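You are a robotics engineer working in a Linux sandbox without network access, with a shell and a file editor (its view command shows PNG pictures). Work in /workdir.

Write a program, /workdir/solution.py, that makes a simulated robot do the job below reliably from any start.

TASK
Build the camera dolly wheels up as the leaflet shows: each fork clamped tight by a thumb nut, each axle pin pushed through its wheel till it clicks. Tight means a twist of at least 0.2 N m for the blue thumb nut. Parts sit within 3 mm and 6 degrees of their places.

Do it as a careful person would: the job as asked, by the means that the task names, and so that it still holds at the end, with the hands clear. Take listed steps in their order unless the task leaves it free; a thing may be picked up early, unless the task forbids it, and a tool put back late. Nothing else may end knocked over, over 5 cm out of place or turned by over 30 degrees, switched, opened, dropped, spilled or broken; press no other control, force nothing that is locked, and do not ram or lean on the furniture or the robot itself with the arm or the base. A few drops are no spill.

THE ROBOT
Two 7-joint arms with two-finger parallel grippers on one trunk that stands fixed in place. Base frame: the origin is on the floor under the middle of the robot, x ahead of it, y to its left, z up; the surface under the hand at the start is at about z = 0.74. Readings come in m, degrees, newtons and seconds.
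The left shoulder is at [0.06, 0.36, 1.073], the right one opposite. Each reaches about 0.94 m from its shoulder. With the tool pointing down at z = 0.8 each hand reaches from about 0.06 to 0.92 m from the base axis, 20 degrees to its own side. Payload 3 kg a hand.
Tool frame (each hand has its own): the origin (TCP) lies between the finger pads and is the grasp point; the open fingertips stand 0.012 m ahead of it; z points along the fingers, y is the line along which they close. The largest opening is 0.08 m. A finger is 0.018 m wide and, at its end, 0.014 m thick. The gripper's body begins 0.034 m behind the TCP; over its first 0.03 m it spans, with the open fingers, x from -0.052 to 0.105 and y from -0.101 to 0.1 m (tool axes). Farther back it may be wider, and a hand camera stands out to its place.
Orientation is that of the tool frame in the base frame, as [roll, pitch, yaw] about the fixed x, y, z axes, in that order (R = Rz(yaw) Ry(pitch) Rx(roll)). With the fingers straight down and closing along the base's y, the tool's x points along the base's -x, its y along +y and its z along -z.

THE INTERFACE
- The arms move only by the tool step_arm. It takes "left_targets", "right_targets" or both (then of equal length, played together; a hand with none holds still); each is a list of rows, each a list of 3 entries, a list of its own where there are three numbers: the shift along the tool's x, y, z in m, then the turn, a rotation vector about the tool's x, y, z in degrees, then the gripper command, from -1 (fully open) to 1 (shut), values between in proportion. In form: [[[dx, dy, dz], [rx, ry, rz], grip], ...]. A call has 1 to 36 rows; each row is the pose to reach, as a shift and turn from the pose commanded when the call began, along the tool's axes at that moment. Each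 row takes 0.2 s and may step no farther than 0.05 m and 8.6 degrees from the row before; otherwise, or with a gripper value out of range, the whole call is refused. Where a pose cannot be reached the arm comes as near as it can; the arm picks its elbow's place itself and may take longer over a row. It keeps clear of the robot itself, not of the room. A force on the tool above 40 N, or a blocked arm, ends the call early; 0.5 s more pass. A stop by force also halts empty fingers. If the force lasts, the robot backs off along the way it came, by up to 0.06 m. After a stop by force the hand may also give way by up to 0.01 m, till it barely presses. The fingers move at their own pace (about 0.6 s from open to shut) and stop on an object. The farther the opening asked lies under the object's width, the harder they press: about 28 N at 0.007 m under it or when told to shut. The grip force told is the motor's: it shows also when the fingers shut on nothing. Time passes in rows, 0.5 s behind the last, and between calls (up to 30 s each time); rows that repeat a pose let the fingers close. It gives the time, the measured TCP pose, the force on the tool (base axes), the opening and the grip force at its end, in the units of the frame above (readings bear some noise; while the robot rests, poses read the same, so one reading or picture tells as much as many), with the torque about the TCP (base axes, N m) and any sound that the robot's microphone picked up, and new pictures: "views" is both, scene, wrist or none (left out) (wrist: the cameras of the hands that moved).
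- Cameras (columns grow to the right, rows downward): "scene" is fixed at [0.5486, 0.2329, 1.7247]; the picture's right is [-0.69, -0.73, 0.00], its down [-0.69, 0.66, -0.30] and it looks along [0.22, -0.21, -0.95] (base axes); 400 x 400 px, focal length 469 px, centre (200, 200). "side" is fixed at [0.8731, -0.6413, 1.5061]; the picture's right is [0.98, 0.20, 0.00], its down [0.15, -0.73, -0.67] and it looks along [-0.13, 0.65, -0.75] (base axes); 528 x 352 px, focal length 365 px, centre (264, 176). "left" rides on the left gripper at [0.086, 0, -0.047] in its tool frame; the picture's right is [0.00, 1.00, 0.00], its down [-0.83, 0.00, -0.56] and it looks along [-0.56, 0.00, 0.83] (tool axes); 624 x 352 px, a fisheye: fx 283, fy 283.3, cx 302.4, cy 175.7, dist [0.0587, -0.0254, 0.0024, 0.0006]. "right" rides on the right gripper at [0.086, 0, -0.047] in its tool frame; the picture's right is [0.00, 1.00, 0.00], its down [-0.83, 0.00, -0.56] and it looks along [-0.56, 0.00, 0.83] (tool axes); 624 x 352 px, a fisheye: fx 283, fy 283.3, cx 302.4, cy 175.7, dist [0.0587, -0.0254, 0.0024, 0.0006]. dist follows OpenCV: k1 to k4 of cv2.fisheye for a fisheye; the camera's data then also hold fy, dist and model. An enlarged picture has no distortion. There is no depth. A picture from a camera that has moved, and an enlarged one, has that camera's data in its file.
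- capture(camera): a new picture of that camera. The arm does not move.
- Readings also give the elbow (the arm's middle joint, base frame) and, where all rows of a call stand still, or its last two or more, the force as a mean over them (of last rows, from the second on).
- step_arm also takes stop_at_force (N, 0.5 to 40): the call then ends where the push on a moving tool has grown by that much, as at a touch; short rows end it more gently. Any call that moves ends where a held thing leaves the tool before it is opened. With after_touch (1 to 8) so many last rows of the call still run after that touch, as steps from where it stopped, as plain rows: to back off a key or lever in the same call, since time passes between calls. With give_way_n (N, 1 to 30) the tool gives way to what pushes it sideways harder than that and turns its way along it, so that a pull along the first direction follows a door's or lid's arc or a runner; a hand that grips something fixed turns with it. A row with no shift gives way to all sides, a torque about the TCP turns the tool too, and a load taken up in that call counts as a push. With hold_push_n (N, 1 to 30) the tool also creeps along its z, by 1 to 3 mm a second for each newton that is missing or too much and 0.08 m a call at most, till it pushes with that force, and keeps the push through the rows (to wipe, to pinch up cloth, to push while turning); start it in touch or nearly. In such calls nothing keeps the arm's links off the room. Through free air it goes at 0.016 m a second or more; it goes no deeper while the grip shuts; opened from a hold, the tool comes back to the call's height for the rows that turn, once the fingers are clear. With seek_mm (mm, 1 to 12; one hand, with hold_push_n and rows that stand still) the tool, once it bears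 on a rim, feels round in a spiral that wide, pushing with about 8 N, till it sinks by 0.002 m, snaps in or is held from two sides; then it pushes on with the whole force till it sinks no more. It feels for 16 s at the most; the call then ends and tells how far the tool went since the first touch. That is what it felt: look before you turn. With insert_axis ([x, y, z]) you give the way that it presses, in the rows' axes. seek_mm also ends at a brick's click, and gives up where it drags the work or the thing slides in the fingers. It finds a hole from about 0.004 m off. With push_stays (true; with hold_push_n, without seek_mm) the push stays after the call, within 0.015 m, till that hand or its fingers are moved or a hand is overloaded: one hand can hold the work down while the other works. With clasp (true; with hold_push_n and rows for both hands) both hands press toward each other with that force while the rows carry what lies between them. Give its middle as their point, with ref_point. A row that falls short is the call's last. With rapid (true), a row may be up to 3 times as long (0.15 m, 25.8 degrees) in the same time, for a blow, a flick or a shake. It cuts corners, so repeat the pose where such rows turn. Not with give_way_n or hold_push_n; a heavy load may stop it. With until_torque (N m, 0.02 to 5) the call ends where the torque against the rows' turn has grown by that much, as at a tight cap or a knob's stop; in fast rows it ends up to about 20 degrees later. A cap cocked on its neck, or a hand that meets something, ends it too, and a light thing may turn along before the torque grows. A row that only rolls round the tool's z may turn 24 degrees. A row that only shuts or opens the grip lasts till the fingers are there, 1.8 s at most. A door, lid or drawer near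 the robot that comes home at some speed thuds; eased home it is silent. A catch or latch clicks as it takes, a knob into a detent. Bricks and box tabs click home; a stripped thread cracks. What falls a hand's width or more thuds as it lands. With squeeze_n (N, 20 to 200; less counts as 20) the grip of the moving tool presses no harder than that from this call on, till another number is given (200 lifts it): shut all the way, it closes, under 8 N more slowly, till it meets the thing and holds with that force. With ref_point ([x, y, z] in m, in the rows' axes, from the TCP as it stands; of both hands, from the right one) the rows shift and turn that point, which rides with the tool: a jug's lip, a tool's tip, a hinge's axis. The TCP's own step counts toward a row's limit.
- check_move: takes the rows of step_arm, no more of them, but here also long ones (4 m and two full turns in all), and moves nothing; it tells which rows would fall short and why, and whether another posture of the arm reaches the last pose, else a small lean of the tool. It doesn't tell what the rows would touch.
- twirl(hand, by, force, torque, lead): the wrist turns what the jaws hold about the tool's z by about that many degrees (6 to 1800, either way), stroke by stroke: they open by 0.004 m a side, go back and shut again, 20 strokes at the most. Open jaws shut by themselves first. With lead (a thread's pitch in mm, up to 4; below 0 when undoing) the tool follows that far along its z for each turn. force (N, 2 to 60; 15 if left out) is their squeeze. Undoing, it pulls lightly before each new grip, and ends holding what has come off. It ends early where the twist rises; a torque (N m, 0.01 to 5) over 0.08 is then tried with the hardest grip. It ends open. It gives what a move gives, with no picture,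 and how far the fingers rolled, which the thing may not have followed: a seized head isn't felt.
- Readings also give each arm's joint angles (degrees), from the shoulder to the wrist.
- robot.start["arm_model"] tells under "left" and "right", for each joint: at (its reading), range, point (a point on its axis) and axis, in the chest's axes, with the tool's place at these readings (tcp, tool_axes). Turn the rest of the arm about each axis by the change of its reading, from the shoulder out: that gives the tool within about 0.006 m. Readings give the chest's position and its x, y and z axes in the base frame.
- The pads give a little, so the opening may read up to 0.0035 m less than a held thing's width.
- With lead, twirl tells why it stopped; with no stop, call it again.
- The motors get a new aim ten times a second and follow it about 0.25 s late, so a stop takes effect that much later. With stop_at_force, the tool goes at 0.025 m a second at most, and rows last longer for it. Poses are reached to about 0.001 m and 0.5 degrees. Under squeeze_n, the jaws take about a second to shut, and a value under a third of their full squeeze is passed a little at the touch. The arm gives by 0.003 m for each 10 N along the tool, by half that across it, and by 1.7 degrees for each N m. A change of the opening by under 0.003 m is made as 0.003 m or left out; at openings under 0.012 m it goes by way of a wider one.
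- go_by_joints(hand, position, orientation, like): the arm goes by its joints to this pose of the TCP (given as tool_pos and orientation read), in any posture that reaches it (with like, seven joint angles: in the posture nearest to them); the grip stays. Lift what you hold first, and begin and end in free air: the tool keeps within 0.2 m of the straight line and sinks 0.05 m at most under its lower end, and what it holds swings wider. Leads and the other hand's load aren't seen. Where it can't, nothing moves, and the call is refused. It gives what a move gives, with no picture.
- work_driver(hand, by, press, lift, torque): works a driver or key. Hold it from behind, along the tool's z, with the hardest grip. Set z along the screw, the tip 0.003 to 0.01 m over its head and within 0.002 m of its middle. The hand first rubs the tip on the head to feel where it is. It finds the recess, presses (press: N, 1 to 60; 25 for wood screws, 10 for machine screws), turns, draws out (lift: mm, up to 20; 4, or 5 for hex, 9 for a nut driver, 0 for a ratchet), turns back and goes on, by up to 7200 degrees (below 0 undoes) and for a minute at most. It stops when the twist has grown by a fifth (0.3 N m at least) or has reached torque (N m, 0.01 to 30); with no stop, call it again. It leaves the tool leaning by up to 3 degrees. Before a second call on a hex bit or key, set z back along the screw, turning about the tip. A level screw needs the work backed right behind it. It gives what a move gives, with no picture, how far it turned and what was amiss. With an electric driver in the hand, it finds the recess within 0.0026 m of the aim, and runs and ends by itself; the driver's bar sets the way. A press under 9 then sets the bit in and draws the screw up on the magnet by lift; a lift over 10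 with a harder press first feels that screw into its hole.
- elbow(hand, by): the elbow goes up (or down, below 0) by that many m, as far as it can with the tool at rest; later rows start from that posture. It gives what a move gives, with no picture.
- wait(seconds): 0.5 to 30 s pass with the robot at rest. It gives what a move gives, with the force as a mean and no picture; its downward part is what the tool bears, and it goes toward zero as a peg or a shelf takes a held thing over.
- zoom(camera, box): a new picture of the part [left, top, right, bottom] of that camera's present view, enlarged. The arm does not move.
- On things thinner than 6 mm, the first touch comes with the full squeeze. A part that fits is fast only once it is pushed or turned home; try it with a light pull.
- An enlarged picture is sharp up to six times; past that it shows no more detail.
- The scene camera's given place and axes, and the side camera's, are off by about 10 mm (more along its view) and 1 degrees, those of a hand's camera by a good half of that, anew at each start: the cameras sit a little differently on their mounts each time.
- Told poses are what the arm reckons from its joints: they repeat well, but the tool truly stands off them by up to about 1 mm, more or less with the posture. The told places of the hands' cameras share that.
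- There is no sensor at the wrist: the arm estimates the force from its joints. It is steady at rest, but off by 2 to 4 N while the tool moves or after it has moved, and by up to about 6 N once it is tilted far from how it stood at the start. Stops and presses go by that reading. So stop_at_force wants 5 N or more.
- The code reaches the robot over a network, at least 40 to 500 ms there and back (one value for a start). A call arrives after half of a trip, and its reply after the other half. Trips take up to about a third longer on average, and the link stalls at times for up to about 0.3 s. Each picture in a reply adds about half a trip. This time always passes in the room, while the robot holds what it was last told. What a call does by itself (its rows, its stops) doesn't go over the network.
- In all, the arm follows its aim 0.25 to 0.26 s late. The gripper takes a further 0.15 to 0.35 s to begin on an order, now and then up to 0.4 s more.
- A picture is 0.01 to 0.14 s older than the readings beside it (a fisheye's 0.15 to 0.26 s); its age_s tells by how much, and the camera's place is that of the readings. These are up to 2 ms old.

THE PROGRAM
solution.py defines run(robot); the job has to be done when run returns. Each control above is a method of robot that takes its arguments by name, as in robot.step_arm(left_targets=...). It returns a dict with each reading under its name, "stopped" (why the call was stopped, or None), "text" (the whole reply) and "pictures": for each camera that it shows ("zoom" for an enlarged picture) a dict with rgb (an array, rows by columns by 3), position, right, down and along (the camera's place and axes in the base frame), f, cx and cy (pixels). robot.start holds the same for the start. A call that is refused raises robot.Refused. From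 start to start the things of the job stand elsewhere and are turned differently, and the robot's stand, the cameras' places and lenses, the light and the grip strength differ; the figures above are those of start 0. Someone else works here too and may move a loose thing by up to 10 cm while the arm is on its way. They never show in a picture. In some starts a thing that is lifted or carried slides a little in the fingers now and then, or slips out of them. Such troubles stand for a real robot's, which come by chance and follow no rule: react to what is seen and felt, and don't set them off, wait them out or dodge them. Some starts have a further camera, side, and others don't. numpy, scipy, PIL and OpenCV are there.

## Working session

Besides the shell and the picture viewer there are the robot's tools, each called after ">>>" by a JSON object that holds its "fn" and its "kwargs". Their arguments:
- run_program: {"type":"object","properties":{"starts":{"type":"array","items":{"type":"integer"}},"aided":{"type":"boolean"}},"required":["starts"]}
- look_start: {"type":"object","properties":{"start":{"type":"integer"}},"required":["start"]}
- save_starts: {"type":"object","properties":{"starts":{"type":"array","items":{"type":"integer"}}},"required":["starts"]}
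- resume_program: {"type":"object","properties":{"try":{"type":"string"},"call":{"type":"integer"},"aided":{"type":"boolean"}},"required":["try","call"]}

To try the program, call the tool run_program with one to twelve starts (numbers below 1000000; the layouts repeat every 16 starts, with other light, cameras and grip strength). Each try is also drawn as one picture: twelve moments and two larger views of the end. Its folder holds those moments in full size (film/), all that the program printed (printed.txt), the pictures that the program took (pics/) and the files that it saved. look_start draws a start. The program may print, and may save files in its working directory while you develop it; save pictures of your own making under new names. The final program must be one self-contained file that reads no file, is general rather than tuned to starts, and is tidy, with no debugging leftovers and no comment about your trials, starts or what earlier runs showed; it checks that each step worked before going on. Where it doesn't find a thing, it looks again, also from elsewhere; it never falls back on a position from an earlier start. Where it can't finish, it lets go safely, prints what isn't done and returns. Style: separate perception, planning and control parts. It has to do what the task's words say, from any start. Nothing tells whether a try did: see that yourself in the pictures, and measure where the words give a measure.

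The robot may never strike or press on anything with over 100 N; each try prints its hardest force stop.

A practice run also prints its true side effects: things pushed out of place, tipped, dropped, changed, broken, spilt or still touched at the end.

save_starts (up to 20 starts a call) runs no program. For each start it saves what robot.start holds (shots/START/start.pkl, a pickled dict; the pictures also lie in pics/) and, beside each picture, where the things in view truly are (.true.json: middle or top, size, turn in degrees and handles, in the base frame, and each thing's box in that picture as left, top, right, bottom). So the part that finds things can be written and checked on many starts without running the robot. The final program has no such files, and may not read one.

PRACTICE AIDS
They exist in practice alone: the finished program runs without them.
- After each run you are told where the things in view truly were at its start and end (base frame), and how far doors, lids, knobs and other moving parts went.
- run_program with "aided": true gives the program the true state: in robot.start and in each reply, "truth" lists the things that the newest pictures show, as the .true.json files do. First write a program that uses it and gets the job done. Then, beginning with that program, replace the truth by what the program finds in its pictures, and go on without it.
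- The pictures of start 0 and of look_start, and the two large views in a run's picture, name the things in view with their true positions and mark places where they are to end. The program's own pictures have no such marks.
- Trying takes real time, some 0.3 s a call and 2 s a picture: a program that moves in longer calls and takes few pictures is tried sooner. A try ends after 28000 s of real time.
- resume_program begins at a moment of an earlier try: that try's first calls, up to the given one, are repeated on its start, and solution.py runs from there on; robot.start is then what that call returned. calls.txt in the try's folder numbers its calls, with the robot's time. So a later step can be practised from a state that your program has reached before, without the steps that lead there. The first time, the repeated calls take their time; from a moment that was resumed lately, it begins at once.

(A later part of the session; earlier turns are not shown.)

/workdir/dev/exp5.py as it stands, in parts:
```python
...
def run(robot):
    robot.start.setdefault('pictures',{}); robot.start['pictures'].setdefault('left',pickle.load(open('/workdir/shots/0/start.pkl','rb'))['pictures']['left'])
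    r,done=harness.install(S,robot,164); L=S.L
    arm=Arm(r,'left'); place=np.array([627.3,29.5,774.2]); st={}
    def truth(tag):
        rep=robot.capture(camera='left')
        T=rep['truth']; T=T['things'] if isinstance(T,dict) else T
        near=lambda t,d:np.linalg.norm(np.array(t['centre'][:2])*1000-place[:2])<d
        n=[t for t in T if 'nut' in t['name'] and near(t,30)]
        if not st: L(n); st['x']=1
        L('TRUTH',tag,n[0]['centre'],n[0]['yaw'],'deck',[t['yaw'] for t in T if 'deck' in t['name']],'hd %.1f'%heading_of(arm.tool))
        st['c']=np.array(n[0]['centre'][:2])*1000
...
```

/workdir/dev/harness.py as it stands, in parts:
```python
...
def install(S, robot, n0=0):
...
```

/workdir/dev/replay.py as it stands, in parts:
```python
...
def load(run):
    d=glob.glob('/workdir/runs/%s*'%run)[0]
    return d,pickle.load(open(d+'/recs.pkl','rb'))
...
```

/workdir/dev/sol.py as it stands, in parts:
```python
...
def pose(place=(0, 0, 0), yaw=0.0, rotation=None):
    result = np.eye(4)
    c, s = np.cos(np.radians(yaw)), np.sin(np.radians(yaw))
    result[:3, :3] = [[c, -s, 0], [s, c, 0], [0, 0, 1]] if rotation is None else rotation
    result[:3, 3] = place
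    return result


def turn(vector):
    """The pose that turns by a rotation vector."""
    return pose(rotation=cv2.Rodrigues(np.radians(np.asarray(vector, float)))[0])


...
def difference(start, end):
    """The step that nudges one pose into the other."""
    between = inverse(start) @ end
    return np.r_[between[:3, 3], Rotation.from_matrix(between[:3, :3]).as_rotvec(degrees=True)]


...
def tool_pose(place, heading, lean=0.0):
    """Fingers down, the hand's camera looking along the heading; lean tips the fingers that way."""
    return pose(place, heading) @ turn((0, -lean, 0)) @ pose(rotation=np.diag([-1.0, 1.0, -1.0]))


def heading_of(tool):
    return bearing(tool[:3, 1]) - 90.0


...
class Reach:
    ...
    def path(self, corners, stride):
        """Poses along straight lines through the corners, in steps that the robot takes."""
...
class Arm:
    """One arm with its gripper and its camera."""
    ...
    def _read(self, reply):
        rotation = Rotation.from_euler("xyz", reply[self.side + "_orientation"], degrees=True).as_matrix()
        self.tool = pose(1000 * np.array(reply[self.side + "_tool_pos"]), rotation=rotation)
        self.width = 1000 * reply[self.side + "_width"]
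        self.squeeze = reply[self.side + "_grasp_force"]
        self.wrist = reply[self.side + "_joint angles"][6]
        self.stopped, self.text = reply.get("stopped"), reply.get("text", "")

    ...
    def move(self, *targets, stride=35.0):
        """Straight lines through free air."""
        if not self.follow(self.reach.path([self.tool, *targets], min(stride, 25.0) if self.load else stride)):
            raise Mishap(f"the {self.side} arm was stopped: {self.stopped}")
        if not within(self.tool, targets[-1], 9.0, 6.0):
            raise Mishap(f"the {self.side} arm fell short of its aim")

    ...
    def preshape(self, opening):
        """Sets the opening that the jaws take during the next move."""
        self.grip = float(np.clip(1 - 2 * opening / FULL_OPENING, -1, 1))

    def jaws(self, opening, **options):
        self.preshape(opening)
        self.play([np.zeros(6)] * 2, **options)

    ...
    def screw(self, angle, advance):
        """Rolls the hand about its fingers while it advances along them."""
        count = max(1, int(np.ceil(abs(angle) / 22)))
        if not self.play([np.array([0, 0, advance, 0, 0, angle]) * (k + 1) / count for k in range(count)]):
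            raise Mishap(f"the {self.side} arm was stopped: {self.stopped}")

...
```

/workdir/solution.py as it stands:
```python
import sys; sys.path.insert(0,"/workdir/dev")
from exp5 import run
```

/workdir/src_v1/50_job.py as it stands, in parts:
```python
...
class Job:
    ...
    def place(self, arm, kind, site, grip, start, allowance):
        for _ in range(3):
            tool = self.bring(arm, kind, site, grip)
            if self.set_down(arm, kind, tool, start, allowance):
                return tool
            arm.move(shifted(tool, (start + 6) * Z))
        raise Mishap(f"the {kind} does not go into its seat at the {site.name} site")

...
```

```bash
cd /workdir && grep TRIAL runs/020_start35/log.txt | cut -c12-90 | paste - - ; grep -B1 TRIAL runs/020_start35/log.txt | grep until | tail -22 | cut -c1-330; grep -h TRIAL runs/019_start32/log.txt | cut -c12-90 | paste - -
```

```text
 TRIAL free z 21 tau 0.04 stop turned 2.3 0.1	 TRIAL free z 21 tau 0.04 stop turned 5.0 0.0
 TRIAL free z 21 tau 0.07 none turned 4.9 0.1	 TRIAL free z 21 tau 0.07 none turned 5.0 0.2
 TRIAL free z 21 tau 0.1 stop turned 3.7 0.0	 TRIAL free z 21 tau 0.1 none turned 5.0 0.0
 TRIAL sq20 z 21 tau 0.12 stop turned 2.9 19.6	 TRIAL sq20 z 21 tau 0.16 none turned 5.0 19.8
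 TRIAL sq20 z 21 tau 0.2 none turned 4.5 19.5	 TRIAL sq20 z 21 tau 0.24 stop turned 3.4 21.0
 TRIAL sq20 z 21 tau 0.28 stop turned 4.4 19.7	 TRIAL sq20 z 21 tau 0.12 stop turned 4.7 20.0
 TRIAL sq20 z 21 tau 0.16 stop turned 3.8 20.1	 TRIAL sq20 z 21 tau 0.2 none turned 4.9 20.3
 TRIAL sq20 z 21 tau 0.24 none turned 4.8 20.1	 TRIAL sq20 z 21 tau 0.28 none turned 4.5 19.7
 TRIAL full z 21 tau 0.25 none turned 5.2 42.0	 TRIAL full z 21 tau 0.3 stop turned 1.0 42.2
 TRIAL full z 21 tau 0.35 none turned 4.7 41.4	 TRIAL full z 21 tau 0.4 stop turned 4.2 42.2
 TRIAL full z 21 tau 0.45 none turned 4.8 42.1	 TRIAL full z 21 tau 0.5 none turned 4.7 41.8
 TRIAL full z 21 tau 0.6 none turned 4.7 42.4	 TRIAL full z 21 tau 0.25 stop turned 3.6 42.4
 TRIAL full z 21 tau 0.3 stop turned 2.9 42.3	 TRIAL full z 21 tau 0.35 stop turned 2.9 41.7
 TRIAL full z 21 tau 0.4 none turned 4.7 42.2	 TRIAL full z 21 tau 0.45 none turned 5.3 41.2
 TRIAL full z 21 tau 0.5 none turned 4.5 41.6	 TRIAL full z 21 tau 0.6 none turned 4.8 42.0
 TRIAL full z 15 tau 0.3 stop turned 3.4 41.7	 TRIAL full z 15 tau 0.35 stop turned 4.4 42.1
 TRIAL full z 15 tau 0.4 none turned 4.4 42.0	 TRIAL full z 15 tau 0.45 none turned 4.7 42.0
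 TRIAL full z 15 tau 0.5 none turned 5.1 42.4	 TRIAL full z 15 tau 0.6 none turned 4.5 41.4
 476.8 #215     l 3 until_torque=0.24 [627.9  29.8 774.3] hd-5/0 F [-0.3 -0.6 -0.2] Tz 0.1 w25.1/20 j7 31.6  
 483.2 #219     l 3 until_torque=0.28 [628.7  29.9 774.2] hd-5/0 F [-0.8 -0.1  1.4] Tz -0.16 w25.1/20 j7 31.7  
 547.7 #246     l 3 until_torque=0.25 [628.5  29.8 774.5] hd-6/0 F [ 2.6  0.2 -0.6] Tz 0.08 w25.1/42 j7 31.9  
 553.0 #250     l 3 until_torque=0.3 [628.1  29.6 773.7] hd-1/0 F [-1.6  2.3 -1.3] Tz -0.22 w25.1/42 j7 36.0 stopped in row 2 (left hand): the torque grew by the amount asked; the commanded pose is now the measured one 
 559.2 #254     l 3 until_torque=0.35 [628.3  29.6 773.7] hd-5/0 F [ 1.1 -0.3 -0.5] Tz 0.13 w25.1/41 j7 32.6  
 565.0 #258     l 3 until_torque=0.4 [628.7  29.8 774.5] hd-4/1 F [-1.9 -0.3  0.5] Tz 0.04 w25.1/42 j7 32.2 stopped in row 3 (left hand): the torque grew by the amount asked; the commanded pose is now the measured one 
 570.4 #262     l 3 until_torque=0.45 [628.9  29.9 774.5] hd-5/0 F [-0.5 -1.5 -1.3] Tz 0.25 w25.1/42 j7 32.4  
 576.6 #266     l 3 until_torque=0.5 [628.7  29.8 774.1] hd-5/0 F [ 0.8 -0.6 -0.1] Tz 0.05 w25.1/42 j7 32.1  
 582.4 #270     l 3 until_torque=0.6 [628.8  29.9 774. ] hd-5/0 F [ 2.1 -4.6 -0.2] Tz 0.15 w25.1/42 j7 32.0  
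 588.0 #274     l 3 until_torque=0.25 [628.8  29.5 774.2] hd-4/0 F [ 0.5  0.4 -0.2] Tz -0.49 w25.1/42 j7 33.0 stopped in row 3 (left hand): the torque grew by the amount asked; the commanded pose is now the measured one 
 593.6 #278     l 3 until_torque=0.3 [628.7  29.5 774.1] hd-2/0 F [-1.6  0.8  0.7] Tz -0.32 w25.1/42 j7 34.1 stopped in row 2 (left hand): the torque grew by the amount asked; the commanded pose is now the measured one 
 599.0 #282     l 3 until_torque=0.35 [628.6  29.5 774.2] hd-3/0 F [-0.2 -0.3  1. ] Tz -0.28 w25.1/42 j7 33.5 stopped in row 2 (left hand): the torque grew by the amount asked; the commanded pose is now the measured one 
 605.1 #286     l 3 until_torque=0.4 [628.6  29.5 774.1] hd-5/0 F [-1.1 -1.  -0.4] Tz 0.15 w25.1/42 j7 32.0  
 611.1 #290     l 3 until_torque=0.45 [628.5  29.5 774.2] hd-5/0 F [-0.4 -2.1  0.1] Tz 0.07 w25.1/41 j7 31.7  
 616.7 #294     l 3 until_torque=0.5 [628.5  29.6 774. ] hd-5/0 F [-2.1 -0.5 -0.8] Tz 0.19 w25.1/42 j7 32.0  
 622.9 #298     l 3 until_torque=0.6 [628.3  29.6 774. ] hd-5/0 F [-0.9  0.9 -0.5] Tz 0.19 w25.1/42 j7 32.1  
 628.6 #302     l 3 until_torque=0.3 [628.1  29.2 768.4] hd-3/0 F [-1.3  2.6 -1. ] Tz -0.19 w25.1/42 j7 33.3 stopped in row 2 (left hand): the torque grew by the amount asked; the commanded pose is now the measured one 
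 634.1 #306     l 3 until_torque=0.35 [629.   29.4 768.9] hd-5/0 F [-1.6 -1.3  2.1] Tz 0.04 w25.1/42 j7 32.0 stopped in row 3 (left hand): the torque grew by the amount asked; the commanded pose is now the measured one 
 640.4 #310     l 3 until_torque=0.4 [630.2  29.5 769.8] hd-4/0 F [-1.6 -0.9  2.9] Tz 0.15 w25.1/42 j7 32.2  
 646.8 #314     l 3 until_torque=0.45 [630.7  29.5 768. ] hd-5/0 F [ 1.3 -1.3  2.1] Tz -0.02 w25.1/42 j7 31.1  
 653.1 #318     l 3 until_torque=0.5 [631.1  29.8 767.6] hd-5/0 F [-2.3  0.2  0. ] Tz 0.05 w25.1/42 j7 31.6  
 659.3 #322     l 3 until_torque=0.6 [631.8  30.2 767.7] hd-5/0 F [ 3.4 -4.4  1.6] Tz -0.07 w25.1/41 j7 31.8  
 TRIAL free z 21 tau 0.05 stop turned 11.1	 TRIAL free z 21 tau 0.05 stop turned 24.1
 TRIAL free z 21 tau 0.08 stop turned 10.1	 TRIAL free z 21 tau 0.08 stop turned 5.8
 TRIAL free z 21 tau 0.11 none turned 24.2	 TRIAL free z 21 tau 0.11 stop turned 13.2
 TRIAL free z 21 tau 0.14 none turned 24.0	 TRIAL free z 21 tau 0.14 none turned 24.2
 TRIAL seat z 21 tau 0.15 none turned 24.1	 TRIAL seat z 21 tau 0.15 stop turned 22.1
 TRIAL seat z 21 tau 0.15 stop turned 6.1	 TRIAL seat z 21 tau 0.15 stop turned 3.1
 TRIAL grip z 21 tau 0.15 stop turned 1.8	 TRIAL grip z 21 tau 0.2 stop turned 5.8
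 TRIAL grip z 21 tau 0.25 stop turned 6.8	 TRIAL grip z 21 tau 0.3 none turned 23.6
 TRIAL grip z 21 tau 0.35 none turned 24.1	 TRIAL grip z 21 tau 0.2 none turned 23.9
 TRIAL grip z 21 tau 0.25 none turned 24.0	 TRIAL grip z 21 tau 0.3 stop turned 13.4
 TRIAL grip z 15 tau 0.15 none turned 24.1	 TRIAL grip z 15 tau 0.2 stop turned 9.1
 TRIAL grip z 15 tau 0.25 stop turned 5.2	 TRIAL grip z 15 tau 0.3 stop turned 11.7
 TRIAL grip z 15 tau 0.35 none turned 24.1	 TRIAL grip z 15 tau 0.2 stop turned 9.7
 TRIAL grip z 15 tau 0.25 stop turned 10.2	 TRIAL grip z 15 tau 0.3 stop turned 10.7
```

```bash
cd /workdir && sed -n '/TRUTH down/,/#207/p' runs/019_start32/log.txt | cut -c1-150 | tail -22; sed -n 200,216p runs/019_start32/calls.txt; head -3 runs/019_start32/log.txt | cut -c1-150; grep -n "place=" runs/019_start32/solution.py dev/exp1.py
```

```text
 410.4 #192 TRUTH seat [([0.606, -0.014, 0.761], -73.0)] [-79.0] hd -3.8
 411.9 #193     l 4  [605.4 -14.4 773.9] hd20/0 F [ 0.  -1.7  1. ] Tz -0.09 w33.0/0 j7 50.4  
 413.4 #194     l 2  [605.3 -14.5 773.9] hd20/0 F [-0.1 -1.7  1.2] Tz -0.04 w25.3/21 j7 50.4  
 416.1 #195     l 8 until_torque=0.15 [605.3 -14.3 773.8] hd-2/0 F [-0.2  1.7 -0.4] Tz -0.12 w25.3/21 j7 31.5 stopped in row 8 (left hand): the torque
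 416.1 #195 TRIAL seat z 21 tau 0.15 stop turned 22.1
 417.3 #196     l 2  [605.3 -14.3 773.9] hd-2/0 F [-0.3  0.7 -0.4] Tz -0.08 w33.3/0 j7 31.5  
 417.3 #196 TRUTH seat [([0.606, -0.014, 0.761], -95.0)] [-79.0] hd -2.0
 418.8 #197     l 4  [606.1 -14.7 774.1] hd20/0 F [ 1.5  0.  -0.1] Tz 0.03 w33.3/0 j7 50.6  
 420.2 #198     l 2  [605.1 -14.6 773.7] hd20/0 F [0.3 1.2 0. ] Tz 0.07 w25.0/21 j7 50.7  
 421.5 #199     l 8 until_torque=0.15 [605.2 -14.4 773.7] hd14/0 F [-1.3  1.1 -0.7] Tz -0.03 w25.0/21 j7 45.1 stopped in row 3 (left hand): the torque
 421.5 #199 TRIAL seat z 21 tau 0.15 stop turned 6.1
 423.2 #200     l 2  [605.3 -14.4 773.8] hd14/0 F [-0.8  1.  -0.6] Tz 0.04 w33.0/0 j7 45.1  
 423.2 #200 TRUTH seat [([0.606, -0.014, 0.761], -100.0)] [-79.0] hd 14.2
 424.4 #201     l 2  [605.3 -14.5 773.8] hd20/0 F [-0.4  1.1 -0.4] Tz -0.05 w33.0/0 j7 50.2  
 425.8 #202     l 2  [605.3 -14.5 773.8] hd20/0 F [-1.   1.   0.6] Tz -0.04 w25.0/21 j7 50.2  
 426.9 #203     l 8 until_torque=0.15 [605.4 -14.4 773.8] hd17/0 F [ 0.9  0.5 -0.1] Tz -0.07 w25.0/21 j7 47.5 stopped in row 3 (left hand): the torque
 426.9 #203 TRIAL seat z 21 tau 0.15 stop turned 3.1
 428.3 #204     l 2  [605.4 -14.4 773.9] hd17/0 F [ 0.2  1.1 -0.1] Tz 0.02 w33.0/0 j7 47.5  
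 428.3 #204 TRUTH seat [([0.606, -0.014, 0.761], -105.0)] [-79.0] hd 17.0
 429.5 #205     l 2  [605.4 -14.4 773.8] hd20/0 F [ 0.3 -0.6  0.2] Tz 0.06 w33.0/0 j7 49.9  
 430.9 #206     l 2  [605.5 -14.4 773.9] hd20/0 F [ 1.5 -0.6  0.1] Tz 0.03 w25.0/21 j7 50.3  
 431.8 #207     l 8 until_torque=0.15 [605.5 -14.4 773.9] hd19/0 F [ 0.4 -0.1  0.2] Tz -0.08 w25.0/21 j7 48.8 stopped in row 2 (left hand): the torque
200 418.8 s step_arm
201 420.2 s step_arm
202 421.5 s step_arm
203 423.2 s step_arm
204 423.3 s capture
205 424.4 s step_arm
206 425.8 s step_arm
207 426.9 s step_arm
208 428.3 s step_arm
209 428.4 s capture
210 429.5 s step_arm
211 430.9 s step_arm
212 431.8 s step_arm
213 433.0 s step_arm
214 434.1 s step_arm
215 435.4 s step_arm
216 436.7 s step_arm
 307.6 #141     l 20  [609.3  -3.4 834.4] hd-7/0 F [0.7 0.3 0.4] Tz -0.06 w35.0/0 j7 22.9  
 310.4 #142     l 11  [606.  -15.1 806.4] hd65/0 F [0.6 0.5 0.7] Tz -0.1 w35.0/0 j7 88.2  
 311.5 #143     l 2  [604.9 -14.4 802.2] hd66/0 F [ 0.1 -0.3  0.2] Tz 0.05 w35.0/0 j7 88.5  
dev/exp1.py:7:    arm=Arm(r,'left'); place=np.array([627.4,29.2,774.2])
```

```bash
cd /workdir && cat > dev/exp6.py <<'EOF'
import sys,pickle; sys.path.insert(0,'/workdir/dev')
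import numpy as np, harness, sol as S
from sol import *
def run(robot):
    robot.start.setdefault('pictures',{}); robot.start['pictures'].setdefault('left',pickle.load(open('/workdir/shots/0/start.pkl','rb'))['pictures']['left'])
    r,done=harness.install(S,robot,208); L=S.L
    arm=Arm(r,'left'); place=np.array([605.4,-14.4,774.]); st={}
    def truth(tag):
        rep=robot.capture(camera='left')
        T=rep['truth']; T=T['things'] if isinstance(T,dict) else T
        near=lambda t,d:np.linalg.norm(np.array(t['centre'][:2])*1000-place[:2])<d
        n=[t for t in T if 'nut' in t['name'] and near(t,30)]
        L('TRUTH',tag,n[0]['centre'],n[0]['yaw'],'deck',[t['yaw'] for t in T if 'deck' in t['name']],'hd %.1f'%heading_of(arm.tool))
    arm.preshape(33)
    def at(z,h):
        for _ in range(2): arm.move(tool_pose((*place[:2],753.1+z),h))
    def raw(rows,**o):
        arm._read(r.step_arm(left_targets=[[(np.array(s[:3])/1000).tolist(),[float(x) for x in s[3:6]],float(1-2*s[6]/80)] for s in rows],views='none',**o))
    def stroke(tag,rows,z=21,h=50,shut=True,**o):
        try:
            at(z,h)
            if shut: arm.jaws(0); place[:2]=arm.tool[:2,3]
            raw(rows,**o)
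        except (Mishap,robot.Refused) as e: L('MISHAP',tag,e)
        arm.jaws(33); truth(tag)
    roll=lambda a,w=0:[0,0,0,0,0,a,w]
    stroke('slow',[roll(4*k) for k in range(1,11)])
    stroke('slowlong',[roll(7.5*k) for k in range(1,36)])
    for _ in range(2): stroke('fastlong',[roll(24*k) for k in range(1,12)])
    for _ in range(2): stroke('stopgo',[roll(24*((k+1)//2)) for k in range(1,23)])
    for _ in range(2): stroke('rapid',[roll(25.5*k) for k in range(1,11)],rapid=True)
    for _ in range(2): stroke('rapid stopgo',[roll(25.5*((k+1)//2)) for k in range(1,21)],rapid=True)
    for _ in range(2): stroke('pinch',[roll(12*k,0 if k%7<4 else 34) for k in range(1,23)],shut=False)
    for _ in range(2): stroke('deep fastlong',[roll(24*k) for k in range(1,12)],z=15)
    for _ in range(2): stroke('shallow fastlong',[roll(24*k) for k in range(1,12)],z=24.5)
    def cock(k):
        T=turn(12*k*Z)@pose(7*Z)@turn((-1)**k*5*X)@pose(-7*Z); return [*difference(pose(),T),0]
    for _ in range(2): stroke('cock',[cock(k) for k in range(1,14)]+[roll(160)],rapid=True,z=19,h=-20)
    done()
EOF
echo 'import sys; sys.path.insert(0,"/workdir/dev")
from exp6 import run' > solution.py
```

```text
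(no output)
```

>>> {"fn": "resume_program", "kwargs": {"try": "019_start32", "call": 208, "aided": true}}

```text
start 32: the program ran to its end; ended at 689 s after 122 calls; force stops 0; side effects: none; picture: runs/025_start32/film.png
truly, at the start (base frame, m): dolly deck middle [0.801, -0.048, 0.75], turned -111.0 degrees; wheel fork middle [0.615, 0.029, 0.761], turned 96.0 degrees; dolly wheel middle [0.864, 0.289, 0.771], turned -153.0 degrees; wheel fork middle [0.62, 0.159, 0.761], turned 80.0 degrees; dolly wheel middle [0.886, 0.244, 0.771], turned -153.0 degrees; wheel fork middle [0.605, -0.089, 0.761], turned -111.0 degrees; dolly wheel middle [0.858, -0.282, 0.771], turned -153.0 degrees; wheel fork middle [0.624, -0.21, 0.761], turned -105.0 degrees; dolly wheel middle [0.881, -0.326, 0.771], turned -153.0 degrees; blue thumb nut middle [0.699, 0.16, 0.748], turned -117.0 degrees; axle pin middle [0.775, 0.221, 0.756], turned -125.0 degrees; blue thumb nut middle [0.687, 0.239, 0.748], turned -118.0 degrees; axle pin middle [0.813, 0.239, 0.756], turned -125.0 degrees; blue thumb nut middle [0.653, -0.375, 0.748], turned -97.0 degrees; axle pin middle [0.774, -0.358, 0.756], turned -124.0 degrees; blue thumb nut middle [0.666, -0.294, 0.748], turned -106.0 degrees
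truly, at the end (base frame, m): dolly deck middle [0.67, -0.06, 0.75], turned -85.0 degrees; wheel fork middle [0.604, 0.013, 0.769], turned -83.0 degrees; dolly wheel middle [0.864, 0.289, 0.771], turned -153.0 degrees; wheel fork middle [0.724, 0.024, 0.769], turned 96.0 degrees; dolly wheel middle [0.886, 0.244, 0.771], turned -153.0 degrees; wheel fork middle [0.618, -0.142, 0.769], turned -84.0 degrees; dolly wheel middle [0.858, -0.282, 0.771], turned -153.0 degrees; wheel fork middle [0.737, -0.132, 0.769], turned -84.0 degrees; dolly wheel middle [0.881, -0.326, 0.771], turned -153.0 degrees; blue thumb nut middle [0.699, 0.16, 0.748], turned -117.0 degrees; axle pin middle [0.775, 0.221, 0.756], turned -125.0 degrees; blue thumb nut middle [0.606, -0.015, 0.761], turned -126.0 degrees; axle pin middle [0.813, 0.239, 0.756], turned -125.0 degrees; blue thumb nut middle [0.653, -0.375, 0.748], turned -97.0 degrees; axle pin middle [0.774, -0.358, 0.756], turned -124.0 degrees; blue thumb nut middle [0.666, -0.294, 0.748], turned -106.0 degrees
```

```bash
cd /workdir; grep -B2 "TRUTH\|MISHAP" runs/025_start32/log.txt | cut -c1-200 | grep -v ' l 2 .*w3[23]' | grep -v '^--'
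```

```text
 434.9 #212     l 10  [605.4 -14.2 774.1] hd10/0 F [-1.8  1.3  0.8] Tz 0.06 w25.0/21 j7 42.0  
 436.3 #213 TRUTH slow [0.606, -0.014, 0.761] -109.0 deck [-80.0] hd 9.7
 448.5 #217     l 35  [605.7 -13.8 774.9] hd147/0 F [-2.   2.6  0.9] Tz -0.05 w25.0/21 j7 -153.9  
 449.9 #218 TRUTH slowlong [0.606, -0.014, 0.761] -110.0 deck [-80.0] hd -212.8
 463.3 #223     l 11  [605.7 -14.7 775. ] hd146/0 F [0.8 1.9 0.7] Tz -0.08 w25.0/21 j7 -155.3  
 464.5 #224 TRUTH fastlong [0.606, -0.015, 0.761] -112.0 deck [-80.0] hd -214.3
 477.7 #229     l 11  [605.5 -14.7 774.6] hd146/0 F [-0.9  0.8  0.1] Tz -0.14 w25.3/20 j7 -154.9  
 478.9 #230 TRUTH fastlong [0.606, -0.015, 0.761] -115.0 deck [-80.0] hd -213.8
 494.6 #235     l 22  [605.6 -14.4 774.6] hd146/0 F [0.  0.4 0. ] Tz 0.05 w25.0/21 j7 -155.1  
 496.0 #236 TRUTH stopgo [0.606, -0.014, 0.761] -116.0 deck [-80.0] hd -214.0
 511.3 #241     l 22  [606.6 -13.9 774.5] hd146/0 F [2.4 3.2 0.2] Tz 0.04 w25.0/21 j7 -155.0  
 513.0 #242 TRUTH stopgo [0.607, -0.014, 0.761] -117.0 deck [-81.0] hd -214.2
 526.0 #247     l 10 rapid=True [606.4 -14.3 775. ] hd155/0 F [-1.9  1.2  2.4] Tz 0.0 w25.3/21 j7 -146.5  
 527.2 #248 TRUTH rapid [0.605, -0.014, 0.761] -119.0 deck [-81.0] hd -205.0
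 539.9 #253     l 10 rapid=True [606.4 -13.8 774.3] hd155/0 F [1.  1.9 0.5] Tz 0.14 w25.3/21 j7 -146.9  
 541.1 #254 TRUTH rapid [0.607, -0.014, 0.761] -120.0 deck [-82.0] hd -204.9
 555.9 #259     l 20 rapid=True [605.9 -13.5 774.6] hd155/0 F [-0.8  4.8  0. ] Tz 0.17 w25.0/20 j7 -146.5  
 557.6 #260 TRUTH rapid stopgo [0.607, -0.014, 0.761] -121.0 deck [-82.0] hd -205.1
 572.4 #265     l 20 rapid=True [606.8 -14.  774. ] hd155/0 F [-1.7  4.6  0. ] Tz 0.12 w25.3/21 j7 -146.3  
 573.8 #266 TRUTH rapid stopgo [0.607, -0.014, 0.761] -121.0 deck [-83.0] hd -205.1
 587.6 #270     l 22  [606.7 -14.  774.5] hd146/0 F [-1.2  5.2  1.5] Tz -0.06 w25.3/21 j7 -154.4  
 589.2 #271 TRUTH pinch [0.607, -0.014, 0.761] -122.0 deck [-83.0] hd -214.2
 603.2 #275     l 22  [606.6 -14.1 774. ] hd146/0 F [-0.1  3.7  0.7] Tz -0.04 w25.3/21 j7 -154.9  
 604.4 #276 TRUTH pinch [0.607, -0.014, 0.761] -122.0 deck [-83.0] hd -214.3
 617.6 #281     l 11  [606.8 -13.9 768.5] hd146/0 F [ 1.2  1.3 -0.6] Tz 0.13 w25.5/21 j7 -154.1  
 619.0 #282 TRUTH deep fastlong [0.607, -0.014, 0.761] -123.0 deck [-84.0] hd -214.1
 632.1 #287     l 11  [606.8 -14.6 768.6] hd146/1 F [1.1 0.6 0.4] Tz 0.11 w25.5/22 j7 -153.5  
 633.5 #288 TRUTH deep fastlong [0.606, -0.014, 0.761] -125.0 deck [-84.0] hd -213.9
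 646.7 #293     l 11  [606.9 -14.5 778.4] hd146/0 F [-0.5  2.9  2.4] Tz 0.12 w25.0/21 j7 -153.8  
 648.1 #294 TRUTH shallow fastlong [0.607, -0.015, 0.761] -126.0 deck [-85.0] hd -213.9
 661.3 #299     l 11  [606.1 -14.5 777.9] hd146/0 F [-0.2  2.7  1.6] Tz -0.26 w25.0/21 j7 -154.1  
 662.5 #300 TRUTH shallow fastlong [0.606, -0.015, 0.761] -126.0 deck [-85.0] hd -214.1
 674.7 #305     l 14 rapid=True [606.4 -15.3 772.4] hd180/0 F [-1.   1.6  0.7] Tz -0.14 w25.0/21 j7 -123.3  
 675.9 #306 TRUTH cock [0.606, -0.015, 0.761] -126.0 deck [-85.0] hd -180.3
 687.4 #311     l 14 rapid=True [606.8 -15.2 771.9] hd-180/0 F [-0.3  2.7 -0.1] Tz -0.09 w25.0/21 j7 -123.0  
 688.8 #312 TRUTH cock [0.606, -0.015, 0.761] -126.0 deck [-85.0] hd -180.0
```

```bash
cd /workdir
python - <<'EOF'
s=open('dev/exp6.py').read()
a=s.index("    stroke('slow',")
s32=s[:a]+'''    stroke('slow',[roll(3*k) for k in range(1,11)])
    for step in (50,40,33,28):
        try: at(21,50); raw([roll(step,33)],rapid=True); L('TRUTH ok step',step); break
        except robot.Refused as e: pass
    for _ in range(7): stroke('rapid',[roll(25.7*k) for k in range(1,12)],rapid=True,h=60)
    for _ in range(3): stroke('deep rapid',[roll(25.7*k) for k in range(1,12)],z=15,rapid=True,h=60)
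    done()
'''
open('dev/exp7.py','w').write(s32)
s35=s[:a].replace('208','164').replace('605.4,-14.4','627.3,29.5')+'''    def undo(a):
        arm.jaws(33,squeeze_n=200); at(21,-100); arm.jaws(0); arm.screw(-a,0); arm.jaws(33); truth('undone')
    undo(18)
    for sq in (20,31,200):
        arm.jaws(33,squeeze_n=sq)
        for _ in range(2): stroke('slow %d'%sq,[roll(3*k) for k in range(1,11)],h=-60)
    for _ in range(4): stroke('rapid 200',[roll(25.7*k) for k in range(1,12)],rapid=True,h=60)
    done()
'''
open('dev/exp8.py','w').write(s35)
EOF
echo 'import sys; sys.path.insert(0,"/workdir/dev")
from exp7 import run' > solution.py
```

```text
(no output)
```

>>> {"fn": "resume_program", "kwargs": {"try": "019_start32", "call": 208, "aided": true}}

```text
start 32: the program ran to its end; ended at 590 s after 87 calls; force stops 0; side effects: none; picture: runs/026_start32/film.png
truly, at the start (base frame, m): dolly deck middle [0.801, -0.048, 0.75], turned -111.0 degrees; wheel fork middle [0.615, 0.029, 0.761], turned 96.0 degrees; dolly wheel middle [0.864, 0.289, 0.771], turned -153.0 degrees; wheel fork middle [0.62, 0.159, 0.761], turned 80.0 degrees; dolly wheel middle [0.886, 0.244, 0.771], turned -153.0 degrees; wheel fork middle [0.605, -0.089, 0.761], turned -111.0 degrees; dolly wheel middle [0.858, -0.282, 0.771], turned -153.0 degrees; wheel fork middle [0.624, -0.21, 0.761], turned -105.0 degrees; dolly wheel middle [0.881, -0.326, 0.771], turned -153.0 degrees; blue thumb nut middle [0.699, 0.16, 0.748], turned -117.0 degrees; axle pin middle [0.775, 0.221, 0.756], turned -125.0 degrees; blue thumb nut middle [0.687, 0.239, 0.748], turned -118.0 degrees; axle pin middle [0.813, 0.239, 0.756], turned -125.0 degrees; blue thumb nut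 middle [0.653, -0.375, 0.748], turned -97.0 degrees; axle pin middle [0.774, -0.358, 0.756], turned -124.0 degrees; blue thumb nut middle [0.666, -0.294, 0.748], turned -106.0 degrees
truly, at the end (base frame, m): dolly deck middle [0.669, -0.06, 0.75], turned -87.0 degrees; wheel fork middle [0.604, 0.015, 0.769], turned -85.0 degrees; dolly wheel middle [0.864, 0.289, 0.771], turned -153.0 degrees; wheel fork middle [0.724, 0.022, 0.769], turned 93.0 degrees; dolly wheel middle [0.886, 0.244, 0.771], turned -153.0 degrees; wheel fork middle [0.614, -0.141, 0.769], turned -87.0 degrees; dolly wheel middle [0.858, -0.282, 0.771], turned -153.0 degrees; wheel fork middle [0.734, -0.134, 0.769], turned -86.0 degrees; dolly wheel middle [0.881, -0.326, 0.771], turned -153.0 degrees; blue thumb nut middle [0.699, 0.16, 0.748], turned -117.0 degrees; axle pin middle [0.775, 0.221, 0.756], turned -125.0 degrees; blue thumb nut middle [0.606, -0.014, 0.761], turned -127.0 degrees; axle pin middle [0.813, 0.239, 0.756], turned -125.0 degrees; blue thumb nut middle [0.653, -0.375, 0.748], turned -97.0 degrees; axle pin middle [0.774, -0.358, 0.756], turned -124.0 degrees; blue thumb nut middle [0.666, -0.294, 0.748], turned -106.0 degrees
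```

```bash
cd /workdir; grep -B2 "TRUTH\|MISHAP" runs/026_start32/log.txt | cut -c1-200 | grep -v ' l 2 .*w3[23]' | grep -v '^--'; echo 'import sys; sys.path.insert(0,"/workdir/dev")
from exp8 import run' > solution.py
```

```text
 434.9 #212     l 10  [605.4 -14.2 774.1] hd20/0 F [-1.6  0.9  0.2] Tz -0.05 w25.0/21 j7 50.3  
 436.1 #213 TRUTH slow [0.606, -0.014, 0.761] -108.0 deck [-79.0] hd 20.0
 451.9 #225     l 11 rapid=True [606.1 -14.7 774.6] hd138/0 F [ 1.6 -0.1  1.9] Tz -0.02 w24.8/21 j7 -162.4  
 453.3 #226 TRUTH rapid [0.605, -0.014, 0.761] -115.0 deck [-80.0] hd -222.4
 467.1 #231     l 11 rapid=True [606.6 -14.  774.9] hd137/0 F [1.1 2.1 1.9] Tz 0.23 w25.0/21 j7 -162.7  
 468.3 #232 TRUTH rapid [0.606, -0.013, 0.761] -117.0 deck [-81.0] hd -222.7
 482.1 #237     l 11 rapid=True [605.5 -13.8 774.8] hd137/0 F [0.1 1.8 0.5] Tz 0.14 w25.0/21 j7 -162.9  
 483.3 #238 TRUTH rapid [0.606, -0.014, 0.761] -118.0 deck [-81.0] hd -222.8
 497.4 #243     l 11 rapid=True [605.7 -13.4 774.7] hd137/0 F [ 1.1  1.2 -0.9] Tz 0.01 w25.0/21 j7 -162.5  
 498.8 #244 TRUTH rapid [0.606, -0.013, 0.761] -119.0 deck [-82.0] hd -222.7
 512.5 #249     l 11 rapid=True [606.1 -14.3 774.5] hd137/0 F [-0.3  1.5  0.2] Tz -0.31 w25.0/21 j7 -162.8  
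 514.2 #250 TRUTH rapid [0.606, -0.015, 0.761] -120.0 deck [-82.0] hd -222.6
 528.0 #255     l 11 rapid=True [605.8 -13.9 774.6] hd137/0 F [ 1.3 -1.3  1.6] Tz -0.29 w25.0/21 j7 -162.5  
 529.2 #256 TRUTH rapid [0.606, -0.014, 0.761] -121.0 deck [-83.0] hd -222.8
 543.0 #261     l 11 rapid=True [605.9 -14.3 774.4] hd137/0 F [ 1.3  3.2 -0.8] Tz -0.2 w25.3/21 j7 -162.9  
 544.2 #262 TRUTH rapid [0.606, -0.014, 0.761] -123.0 deck [-84.0] hd -222.9
 558.0 #267     l 11 rapid=True [606.1 -13.9 767.9] hd137/0 F [1.6 3.6 0.4] Tz -0.12 w25.5/21 j7 -162.1  
 559.2 #268 TRUTH deep rapid [0.606, -0.013, 0.761] -125.0 deck [-85.0] hd -222.9
 573.0 #273     l 11 rapid=True [606.  -14.  768.4] hd137/0 F [0.1 0.5 0.7] Tz -0.18 w25.5/21 j7 -162.8  
 574.4 #274 TRUTH deep rapid [0.606, -0.014, 0.761] -126.0 deck [-86.0] hd -222.8
 588.1 #279     l 11 rapid=True [606.4 -13.7 768.8] hd138/0 F [ 1.2  1.9 -0.3] Tz -0.14 w25.5/21 j7 -162.0  
 589.4 #280 TRUTH deep rapid [0.606, -0.014, 0.761] -127.0 deck [-87.0] hd -222.5
```

>>> {"fn": "resume_program", "kwargs": {"try": "021_start35", "call": 165, "aided": true}}

```text
start 35: the program ran to its end; ended at 535 s after 73 calls; force stops 0; side effects: none; picture: runs/027_start35/film.png
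truly, at the start (base frame, m): dolly deck middle [0.787, -0.02, 0.75], turned -76.0 degrees; wheel fork middle [0.604, 0.033, 0.761], turned 88.0 degrees; dolly wheel middle [0.919, 0.227, 0.771], turned 168.0 degrees; wheel fork middle [0.618, 0.162, 0.761], turned 98.0 degrees; dolly wheel middle [0.908, 0.178, 0.771], turned 168.0 degrees; wheel fork middle [0.615, -0.099, 0.761], turned -80.0 degrees; dolly wheel middle [0.857, -0.303, 0.771], turned 159.0 degrees; wheel fork middle [0.632, -0.208, 0.761], turned -88.0 degrees; dolly wheel middle [0.839, -0.35, 0.771], turned 159.0 degrees; blue thumb nut middle [0.721, 0.287, 0.748], turned -72.0 degrees; axle pin middle [0.807, 0.231, 0.756], turned -164.0 degrees; blue thumb nut middle [0.697, 0.16, 0.748], turned -85.0 degrees; axle pin middle [0.848, 0.221, 0.756], turned -164.0 degrees; blue thumb nut middle [0.635, -0.362, 0.748], turned -98.0 degrees; axle pin middle [0.744, -0.291, 0.756], turned -172.0 degrees; blue thumb nut middle [0.605, -0.289, 0.748], turned -120.0 degrees
truly, at the end (base frame, m): dolly deck middle [0.681, -0.025, 0.75], turned -97.0 degrees; wheel fork middle [0.632, 0.061, 0.769], turned -96.0 degrees; dolly wheel middle [0.919, 0.227, 0.771], turned 168.0 degrees; wheel fork middle [0.751, 0.045, 0.769], turned 84.0 degrees; dolly wheel middle [0.908, 0.178, 0.771], turned 168.0 degrees; wheel fork middle [0.612, -0.095, 0.769], turned -98.0 degrees; dolly wheel middle [0.857, -0.303, 0.771], turned 159.0 degrees; wheel fork middle [0.731, -0.11, 0.769], turned -97.0 degrees; dolly wheel middle [0.839, -0.35, 0.771], turned 159.0 degrees; blue thumb nut middle [0.628, 0.032, 0.761], turned -96.0 degrees; axle pin middle [0.807, 0.231, 0.756], turned -164.0 degrees; blue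 thumb nut middle [0.697, 0.16, 0.748], turned -85.0 degrees; axle pin middle [0.848, 0.221, 0.756], turned -164.0 degrees; blue thumb nut middle [0.635, -0.362, 0.748], turned -98.0 degrees; axle pin middle [0.744, -0.291, 0.756], turned -172.0 degrees; blue thumb nut middle [0.605, -0.289, 0.748], turned -120.0 degrees
```

```bash
cd /workdir; grep -B2 "TRUTH\|MISHAP" runs/027_start35/log.txt | cut -c1-200 | grep -v ' l 2 .*w3[23]' | grep -v '^--'
```

```text
 406.0 #169     l 1  [627.3  29.5 774.1] hd-82/0 F [ 0.8 -0.8  0. ] Tz 0.08 w24.3/42 j7 -34.5  
 407.4 #170 TRUTH undone [0.627, 0.03, 0.761] -64.0 deck [-95.0] hd -81.7
 416.9 #175     l 10  [627.1  29.2 774.1] hd-90/0 F [-0.4 -0.4 -1.5] Tz 0.21 w25.1/19 j7 -41.5  
 418.5 #176 TRUTH slow 20 [0.627, 0.03, 0.761] -74.0 deck [-95.0] hd -89.7
 426.6 #180     l 10  [627.1  29.3 774.3] hd-90/0 F [-1.8  0.4 -0.4] Tz 0.04 w25.1/20 j7 -42.1  
 428.2 #181 TRUTH slow 20 [0.627, 0.03, 0.761] -77.0 deck [-95.0] hd -90.4
 438.0 #186     l 10  [626.9  29.8 773.9] hd-90/0 F [-2.1 -0.7 -2.2] Tz 0.0 w25.1/27 j7 -41.6  
 439.6 #187 TRUTH slow 31 [0.627, 0.03, 0.761] -80.0 deck [-95.0] hd -90.1
 449.5 #191     l 10  [626.9  29.3 774.2] hd-90/0 F [-0.8 -2.4 -0.6] Tz -0.19 w25.1/26 j7 -41.9  
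 450.9 #192 TRUTH slow 31 [0.627, 0.03, 0.761] -80.0 deck [-95.0] hd -90.1
 460.0 #197     l 10  [626.9  30.4 773.3] hd-90/0 F [ 0.1 -2.  -0.1] Tz 0.23 w25.1/42 j7 -41.8  
 461.4 #198 TRUTH slow 200 [0.627, 0.03, 0.761] -88.0 deck [-95.0] hd -89.8
 469.2 #202     l 10  [627.3  31.6 773.7] hd-90/0 F [-1.2  1.8  0.2] Tz 0.19 w25.1/42 j7 -42.1  
 470.6 #203 TRUTH slow 200 [0.627, 0.03, 0.761] -89.0 deck [-95.0] hd -89.8
 481.7 #207     l 11 rapid=True [627.8  31.5 775. ] hd138/0 F [-0.7  2.   0.4] Tz 0.22 w25.1/42 j7 -162.9  
 483.3 #208 TRUTH rapid 200 [0.627, 0.032, 0.761] -92.0 deck [-96.0] hd -222.5
 498.4 #213     l 11 rapid=True [627.8  31.5 774.6] hd138/0 F [ 0.8 -0.3 -0.4] Tz 0.19 w24.7/42 j7 -162.8  
 500.0 #214 TRUTH rapid 200 [0.628, 0.032, 0.761] -93.0 deck [-96.0] hd -222.9
 515.1 #219     l 11 rapid=True [628.5  31.7 774.9] hd138/0 F [ 1.   1.4 -0.6] Tz 0.42 w25.1/42 j7 -162.8  
 516.7 #220 TRUTH rapid 200 [0.628, 0.032, 0.761] -94.0 deck [-96.0] hd -222.8
 531.9 #225     l 11 rapid=True [628.   32.8 774.6] hd138/0 F [ 0.2  1.9 -1.6] Tz 0.15 w24.7/41 j7 -162.7  
 534.4 #226 TRUTH rapid 200 [0.628, 0.032, 0.761] -96.0 deck [-97.0] hd -222.6
```

```bash
cd /workdir && cat dev/sub.py dev/replay.py build.sh
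grep -h held_pose runs/017_start*/log.txt | cut -c12-100 | sort -k4,4 -s | awk '{$1="";print}' | cut -c1-75 | paste - -
```

```text
def sub(f,a,b):
    f='/workdir/src/'+f if not f.startswith('/') else f
    s=open(f).read(); assert s.count(a)==1,(f,a,s.count(a)); open(f,'w').write(s.replace(a,b))
from pv import *
import glob
def load(run):
    d=glob.glob('/workdir/runs/%s*'%run)[0]
    return d,pickle.load(open(d+'/recs.pkl','rb'))
def view_of(d,r,blockers=True):
    pic=dict(r['lens']); pic['rgb']=np.ascontiguousarray(cv2.imread(d+'/ov/%03d.png'%r['idx'])[...,::-1])
    v=View(pic,r['tool'],inverse(r['tool'])@r['camera'],r['width'])
    if blockers: v.blockers+=[(SHAPES[k],f) for k,f in r['blockers']]
    return v
def shape_of(r):
    if r.get('shape') is None: return SHAPES[r['kind']]
    s=SHAPES['deck'].around((0,0,0),1); s.edges,s.sides=r['shape']; return s
#!/bin/bash
cd /workdir; cat src/[0-9]*.py > dev/sol.py; [ "$1" = "-f" ] && cp dev/sol.py solution.py; true
 p35 fork 0.63 [ 0.1 0.6 -0.1 0.5 -0.1 0.2] at [706. 11.4 770.1] 84.6	 p23 fork 0.68 [-0. 0.7 0.2 0.7 0.2 -0.1] at [717.4 -15.4 769.8] 86.0
 p26 fork 0.70 [ 0.3 0.1 -0.3 0.3 0.4 -0.1] at [731.9 32.6 770. ] 68.3	 p38 nut 0.70 [ 1.3 0.1 0.7 -0.1 -0.8 0. ] at [632.7 19.1 777.9] -5.9 col1
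 p46 wheel 0.70 [ 0.1 1.3 -0.7 -0. -0.2 -0.1] at [632.3 54.1 818.8] 103.5 c	 p30 nut 0.71 [ 0.7 0.2 -0.8 -0.1 -0.1 -0. ] at [ 647.3 -112.1 775.3] -161.
 p52 wheel 0.71 [-0.3 0.5 -1.2 0. 0.1 0.1] at [ 800.4 -116.1 820.9] 106.6	 p44 nut 0.72 [ 0.8 0. -1. -0.1 -0.5 -0. ] at [749.7 2.6 777. ] -7.6 col1
 p66 nut 0.74 [ 2.2 0.2 0.6 -0.2 -0.6 -0. ] at [714.5 -91.9 777.6] 173.5 co	 p82 pin 0.74 [-2.8 -0. -1.2 0. 1. -0.2] at [622.9 50.4 826.5] 83.0 col1
 p87 pin 0.74 [-1.4 0. -1.9 0. 1. -0.1] at [741.9 39.8 826.9] 80.6 col1	 p27 fork 0.74 [ 0.1 -0.6 0.2 -0.9 0.3 0.2] at [741.2 -81.2 770.3] -73.4
 p38 nut 0.74 [ 1.9 -0.2 -2.1 0.1 -0.3 0. ] at [640.1 -8.5 774.4] 16.5 col1	 p20 fork 0.75 [-0. 0.7 0. 0.5 -0. -0.4] at [773.7 -74.5 769.9] -77.2
 p49 nut 0.75 [ 2.7 0.2 -2.1 -0.1 -1.8 0. ] at [594.4 -78.9 775.4] 174.3 co	 p34 fork 0.76 [-0.2 0.3 -0.5 -0.8 -0.6 -0.2] at [757.5 10.8 768.7] 99.2
 p53 nut 0.76 [ 3. 0.2 -2.5 0. -1.7 0. ] at [710.8 -85.9 774.9] 175.1 col1	 p20 fork 0.77 [-0.1 -0.5 -0.4 0.5 0.1 0. ] at [ 779.3 -116.1 768.9] -93.6
 p23 fork 0.78 [-0. 0.1 0. 0.6 -0. -0. ] at [758.3 -86.3 770.4] -111.7	 p53 nut 0.78 [ 3.5 -0.2 -2.2 0.1 -1.4 -0. ] at [716.1 -89.8 775.1] -170.5 
 p79 pin 0.78 [-2.4 0.1 -1.8 -0. 1.4 0.3] at [ 610.3 -128.8 827. ] -84.2 c	 p31 nut 0.78 [ 1.3 -0.2 -1.1 0.1 -0.2 0. ] at [642.4 28.3 776.3] -5.6 col1
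 p28 fork 0.78 [-0.1 -1.5 0.4 0.6 0.1 0.3] at [ 801.8 -110.2 770.9] -113.4	 p70 wheel 0.78 [-0.3 0.2 -0.6 0. 0.2 0.2] at [ 621.5 -137. 822.5] 83.9
 p97 pin 0.78 [-2.3 -0.3 -1.2 0. 0.4 0.3] at [ 721.5 -117. 826.6] -94.2 c	 p34 nut 0.78 [ 1.9 0.3 -2.3 -0.1 -0.7 -0. ] at [757.3 -72. 775.6] -161.6 c
 p66 wheel 0.79 [-0.2 -0.7 -0.9 -0. -0.2 -0. ] at [736.4 60.2 819.9] 95.6 c	 p19 fork 0.79 [-0.1 -0.3 -0.4 0.9 -0.2 0. ] at [735.3 -63.7 769.4] -90.7
 p17 fork 0.80 [-0.3 0.1 -0.1 -0.7 -0.1 -0. ] at [750.4 21.6 770.4] 103.0	 p25 fork 0.80 [ 0. 0.5 -0.2 0.2 -0.1 -0.4] at [771.9 -85. 769.7] -96.3
 p44 nut 0.80 [ 2.5 0.1 -1.6 -0. -0.2 -0. ] at [722.4 -81.7 775.7] 174.2 co	 p16 fork 0.80 [-0.1 0.3 -1.3 -0.5 -0.2 -0.4] at [736.2 36.9 768.5] 91.1
 p29 fork 0.81 [ 0. -0.2 -0.5 -0.2 0. -0. ] at [ 802.9 -104.1 770.5] -112.0	 p42 nut 0.81 [ 2. -0.2 -1.4 0. 0.3 0. ] at [756.9 25.9 776. ] 14.7 col1
 p44 nut 0.82 [ 2.6 -0.4 -1.4 0.2 -1.5 -0. ] at [735. 5.8 776.1] 6.8 col1	 p24 fork 0.82 [-0.2 -0.8 -0.4 -0.6 0.1 0.2] at [778.6 34. 769.9] 106.7
 p48 nut 0.83 [ 2.1 -0.2 -1. -0. -0.1 0. ] at [ 598.7 -108.5 776.6] -172.2	 p28 fork 0.83 [-0.3 0.2 0.5 -1. -0. 0.1] at [783.4 15. 770.8] 84.6
 p37 nut 0.83 [ 3.4 0.1 -2.3 -0. -0.7 -0. ] at [603.4 -67.7 774.2] 173.9 co	 p51 nut 0.83 [-0.2 -0.2 1.1 0. 0.4 -0. ] at [759.4 14.9 778.7] -6.0 col1
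 p37 nut 0.84 [ 2.1 -0.4 -0.7 0.2 -1.3 -0. ] at [620.7 -10.3 777.1] 9.5 col	 p69 pin 0.85 [-1.6 0.5 -1. -0. -0.1 -0.2] at [595.1 26.8 825.7] 96.7 col1
 p76 wheel 0.85 [ 0.1 -0. -1.5 0. -0.2 -0.1] at [644.8 71.7 820.4] 84.2 col	 p79 wheel 0.85 [-0.2 -2.3 -1.9 0. 0.2 0.1] at [770.3 52.7 820.6] 81.2 col
 p60 wheel 0.86 [-0. -0.4 -1.7 0. 0.2 0.1] at [ 760.8 -140.2 820. ] 98.6	 p72 wheel 0.86 [-0. -0.2 0.8 0. -0.2 0. ] at [ 757.1 -139.2 822. ] -94.6
 p76 pin 0.86 [-1.6 -0.5 -1.4 -0. 1.2 0.4] at [ 771. -100.5 827. ] -73.1 c	 p67 wheel 0.87 [-0.1 0.6 -0. 0. -0.3 -0.1] at [774.7 66.3 822.2] 83.3 col
 p92 pin 0.87 [-1.7 -0.1 -1.6 -0. 0.3 0. ] at [ 606. -101.9 827.1] -97.1 c	 p63 wheel 0.88 [-0.5 0.6 -1.3 -0. -0.1 0.1] at [612. 48.2 819.9] 98.3 col
 p84 pin 0.88 [-1.9 0.1 -1.3 -0. 0.9 0.1] at [ 733.2 -118.4 827.4] -81.7 c	 p56 wheel 0.88 [ 0.1 -1.8 -5.7 0. -0. -0.1] at [ 639.7 -130.2 816.4] 85.3
 p90 pin 0.88 [-1.3 0.2 -2.3 -0. 0.9 -0.1] at [750. 47.7 825.8] 82.7 col1	 p73 wheel 0.88 [-0.1 1.2 -0.2 0. 0.2 0.2] at [ 739.8 -145. 822.2] 84.7
 p71 pin 0.89 [-1.3 -0.7 -0.9 -0. 1.3 0.5] at [ 653.4 -134.4 827.1] -76.1 c	 p74 pin 0.90 [-1.1 0.4 -1.5 0. 0.6 -0.4] at [714.7 40.6 826.1] 94.1 col1
 p59 wheel 0.90 [ 0.3 -0.3 -1.7 -0. -0.3 -0.2] at [ 752.3 -139.1 820.7] 83.	 p75 pin 0.90 [-2.2 0. -1.6 -0. 0.4 -0.1] at [ 612.4 -101.5 825.5] -96.3 c
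 p80 pin 0.90 [-0.6 0.2 -0.8 0. 0.5 -0.3] at [630.1 59.3 826.6] 83.2 col1	 p49 wheel 0.90 [ 0.2 1.3 -0.7 0. 0.1 0. ] at [ 681.9 -154.2 821. ] 103.7
 p63 wheel 0.90 [-0. 1.3 0.5 0. 0.1 -0.1] at [754.1 79. 823. ] -77.1 co	 p85 pin 0.92 [-1.4 0.2 -0.7 0. 0.4 -0.4] at [ 728.2 -116.9 827.5] -97.7 c
 p66 pin 0.92 [-1.6 0.2 -1. -0. -0.2 -0. ] at [618. 25.3 826.7] 104.1 col1	 p81 pin 0.93 [-1.3 0.3 -1. 0. 0.4 -0.4] at [729.1 53.3 827.5] 104.6 col1
 p64 wheel 0.94 [-0.2 -0.3 -1.1 -0. -0.1 0. ] at [654.7 82.6 822.6] 83.2 co	 p57 wheel 0.95 [ 0.2 -0.1 -1.4 -0. 0.1 -0.1] at [ 641.5 -159.3 820.2] 98.2
```

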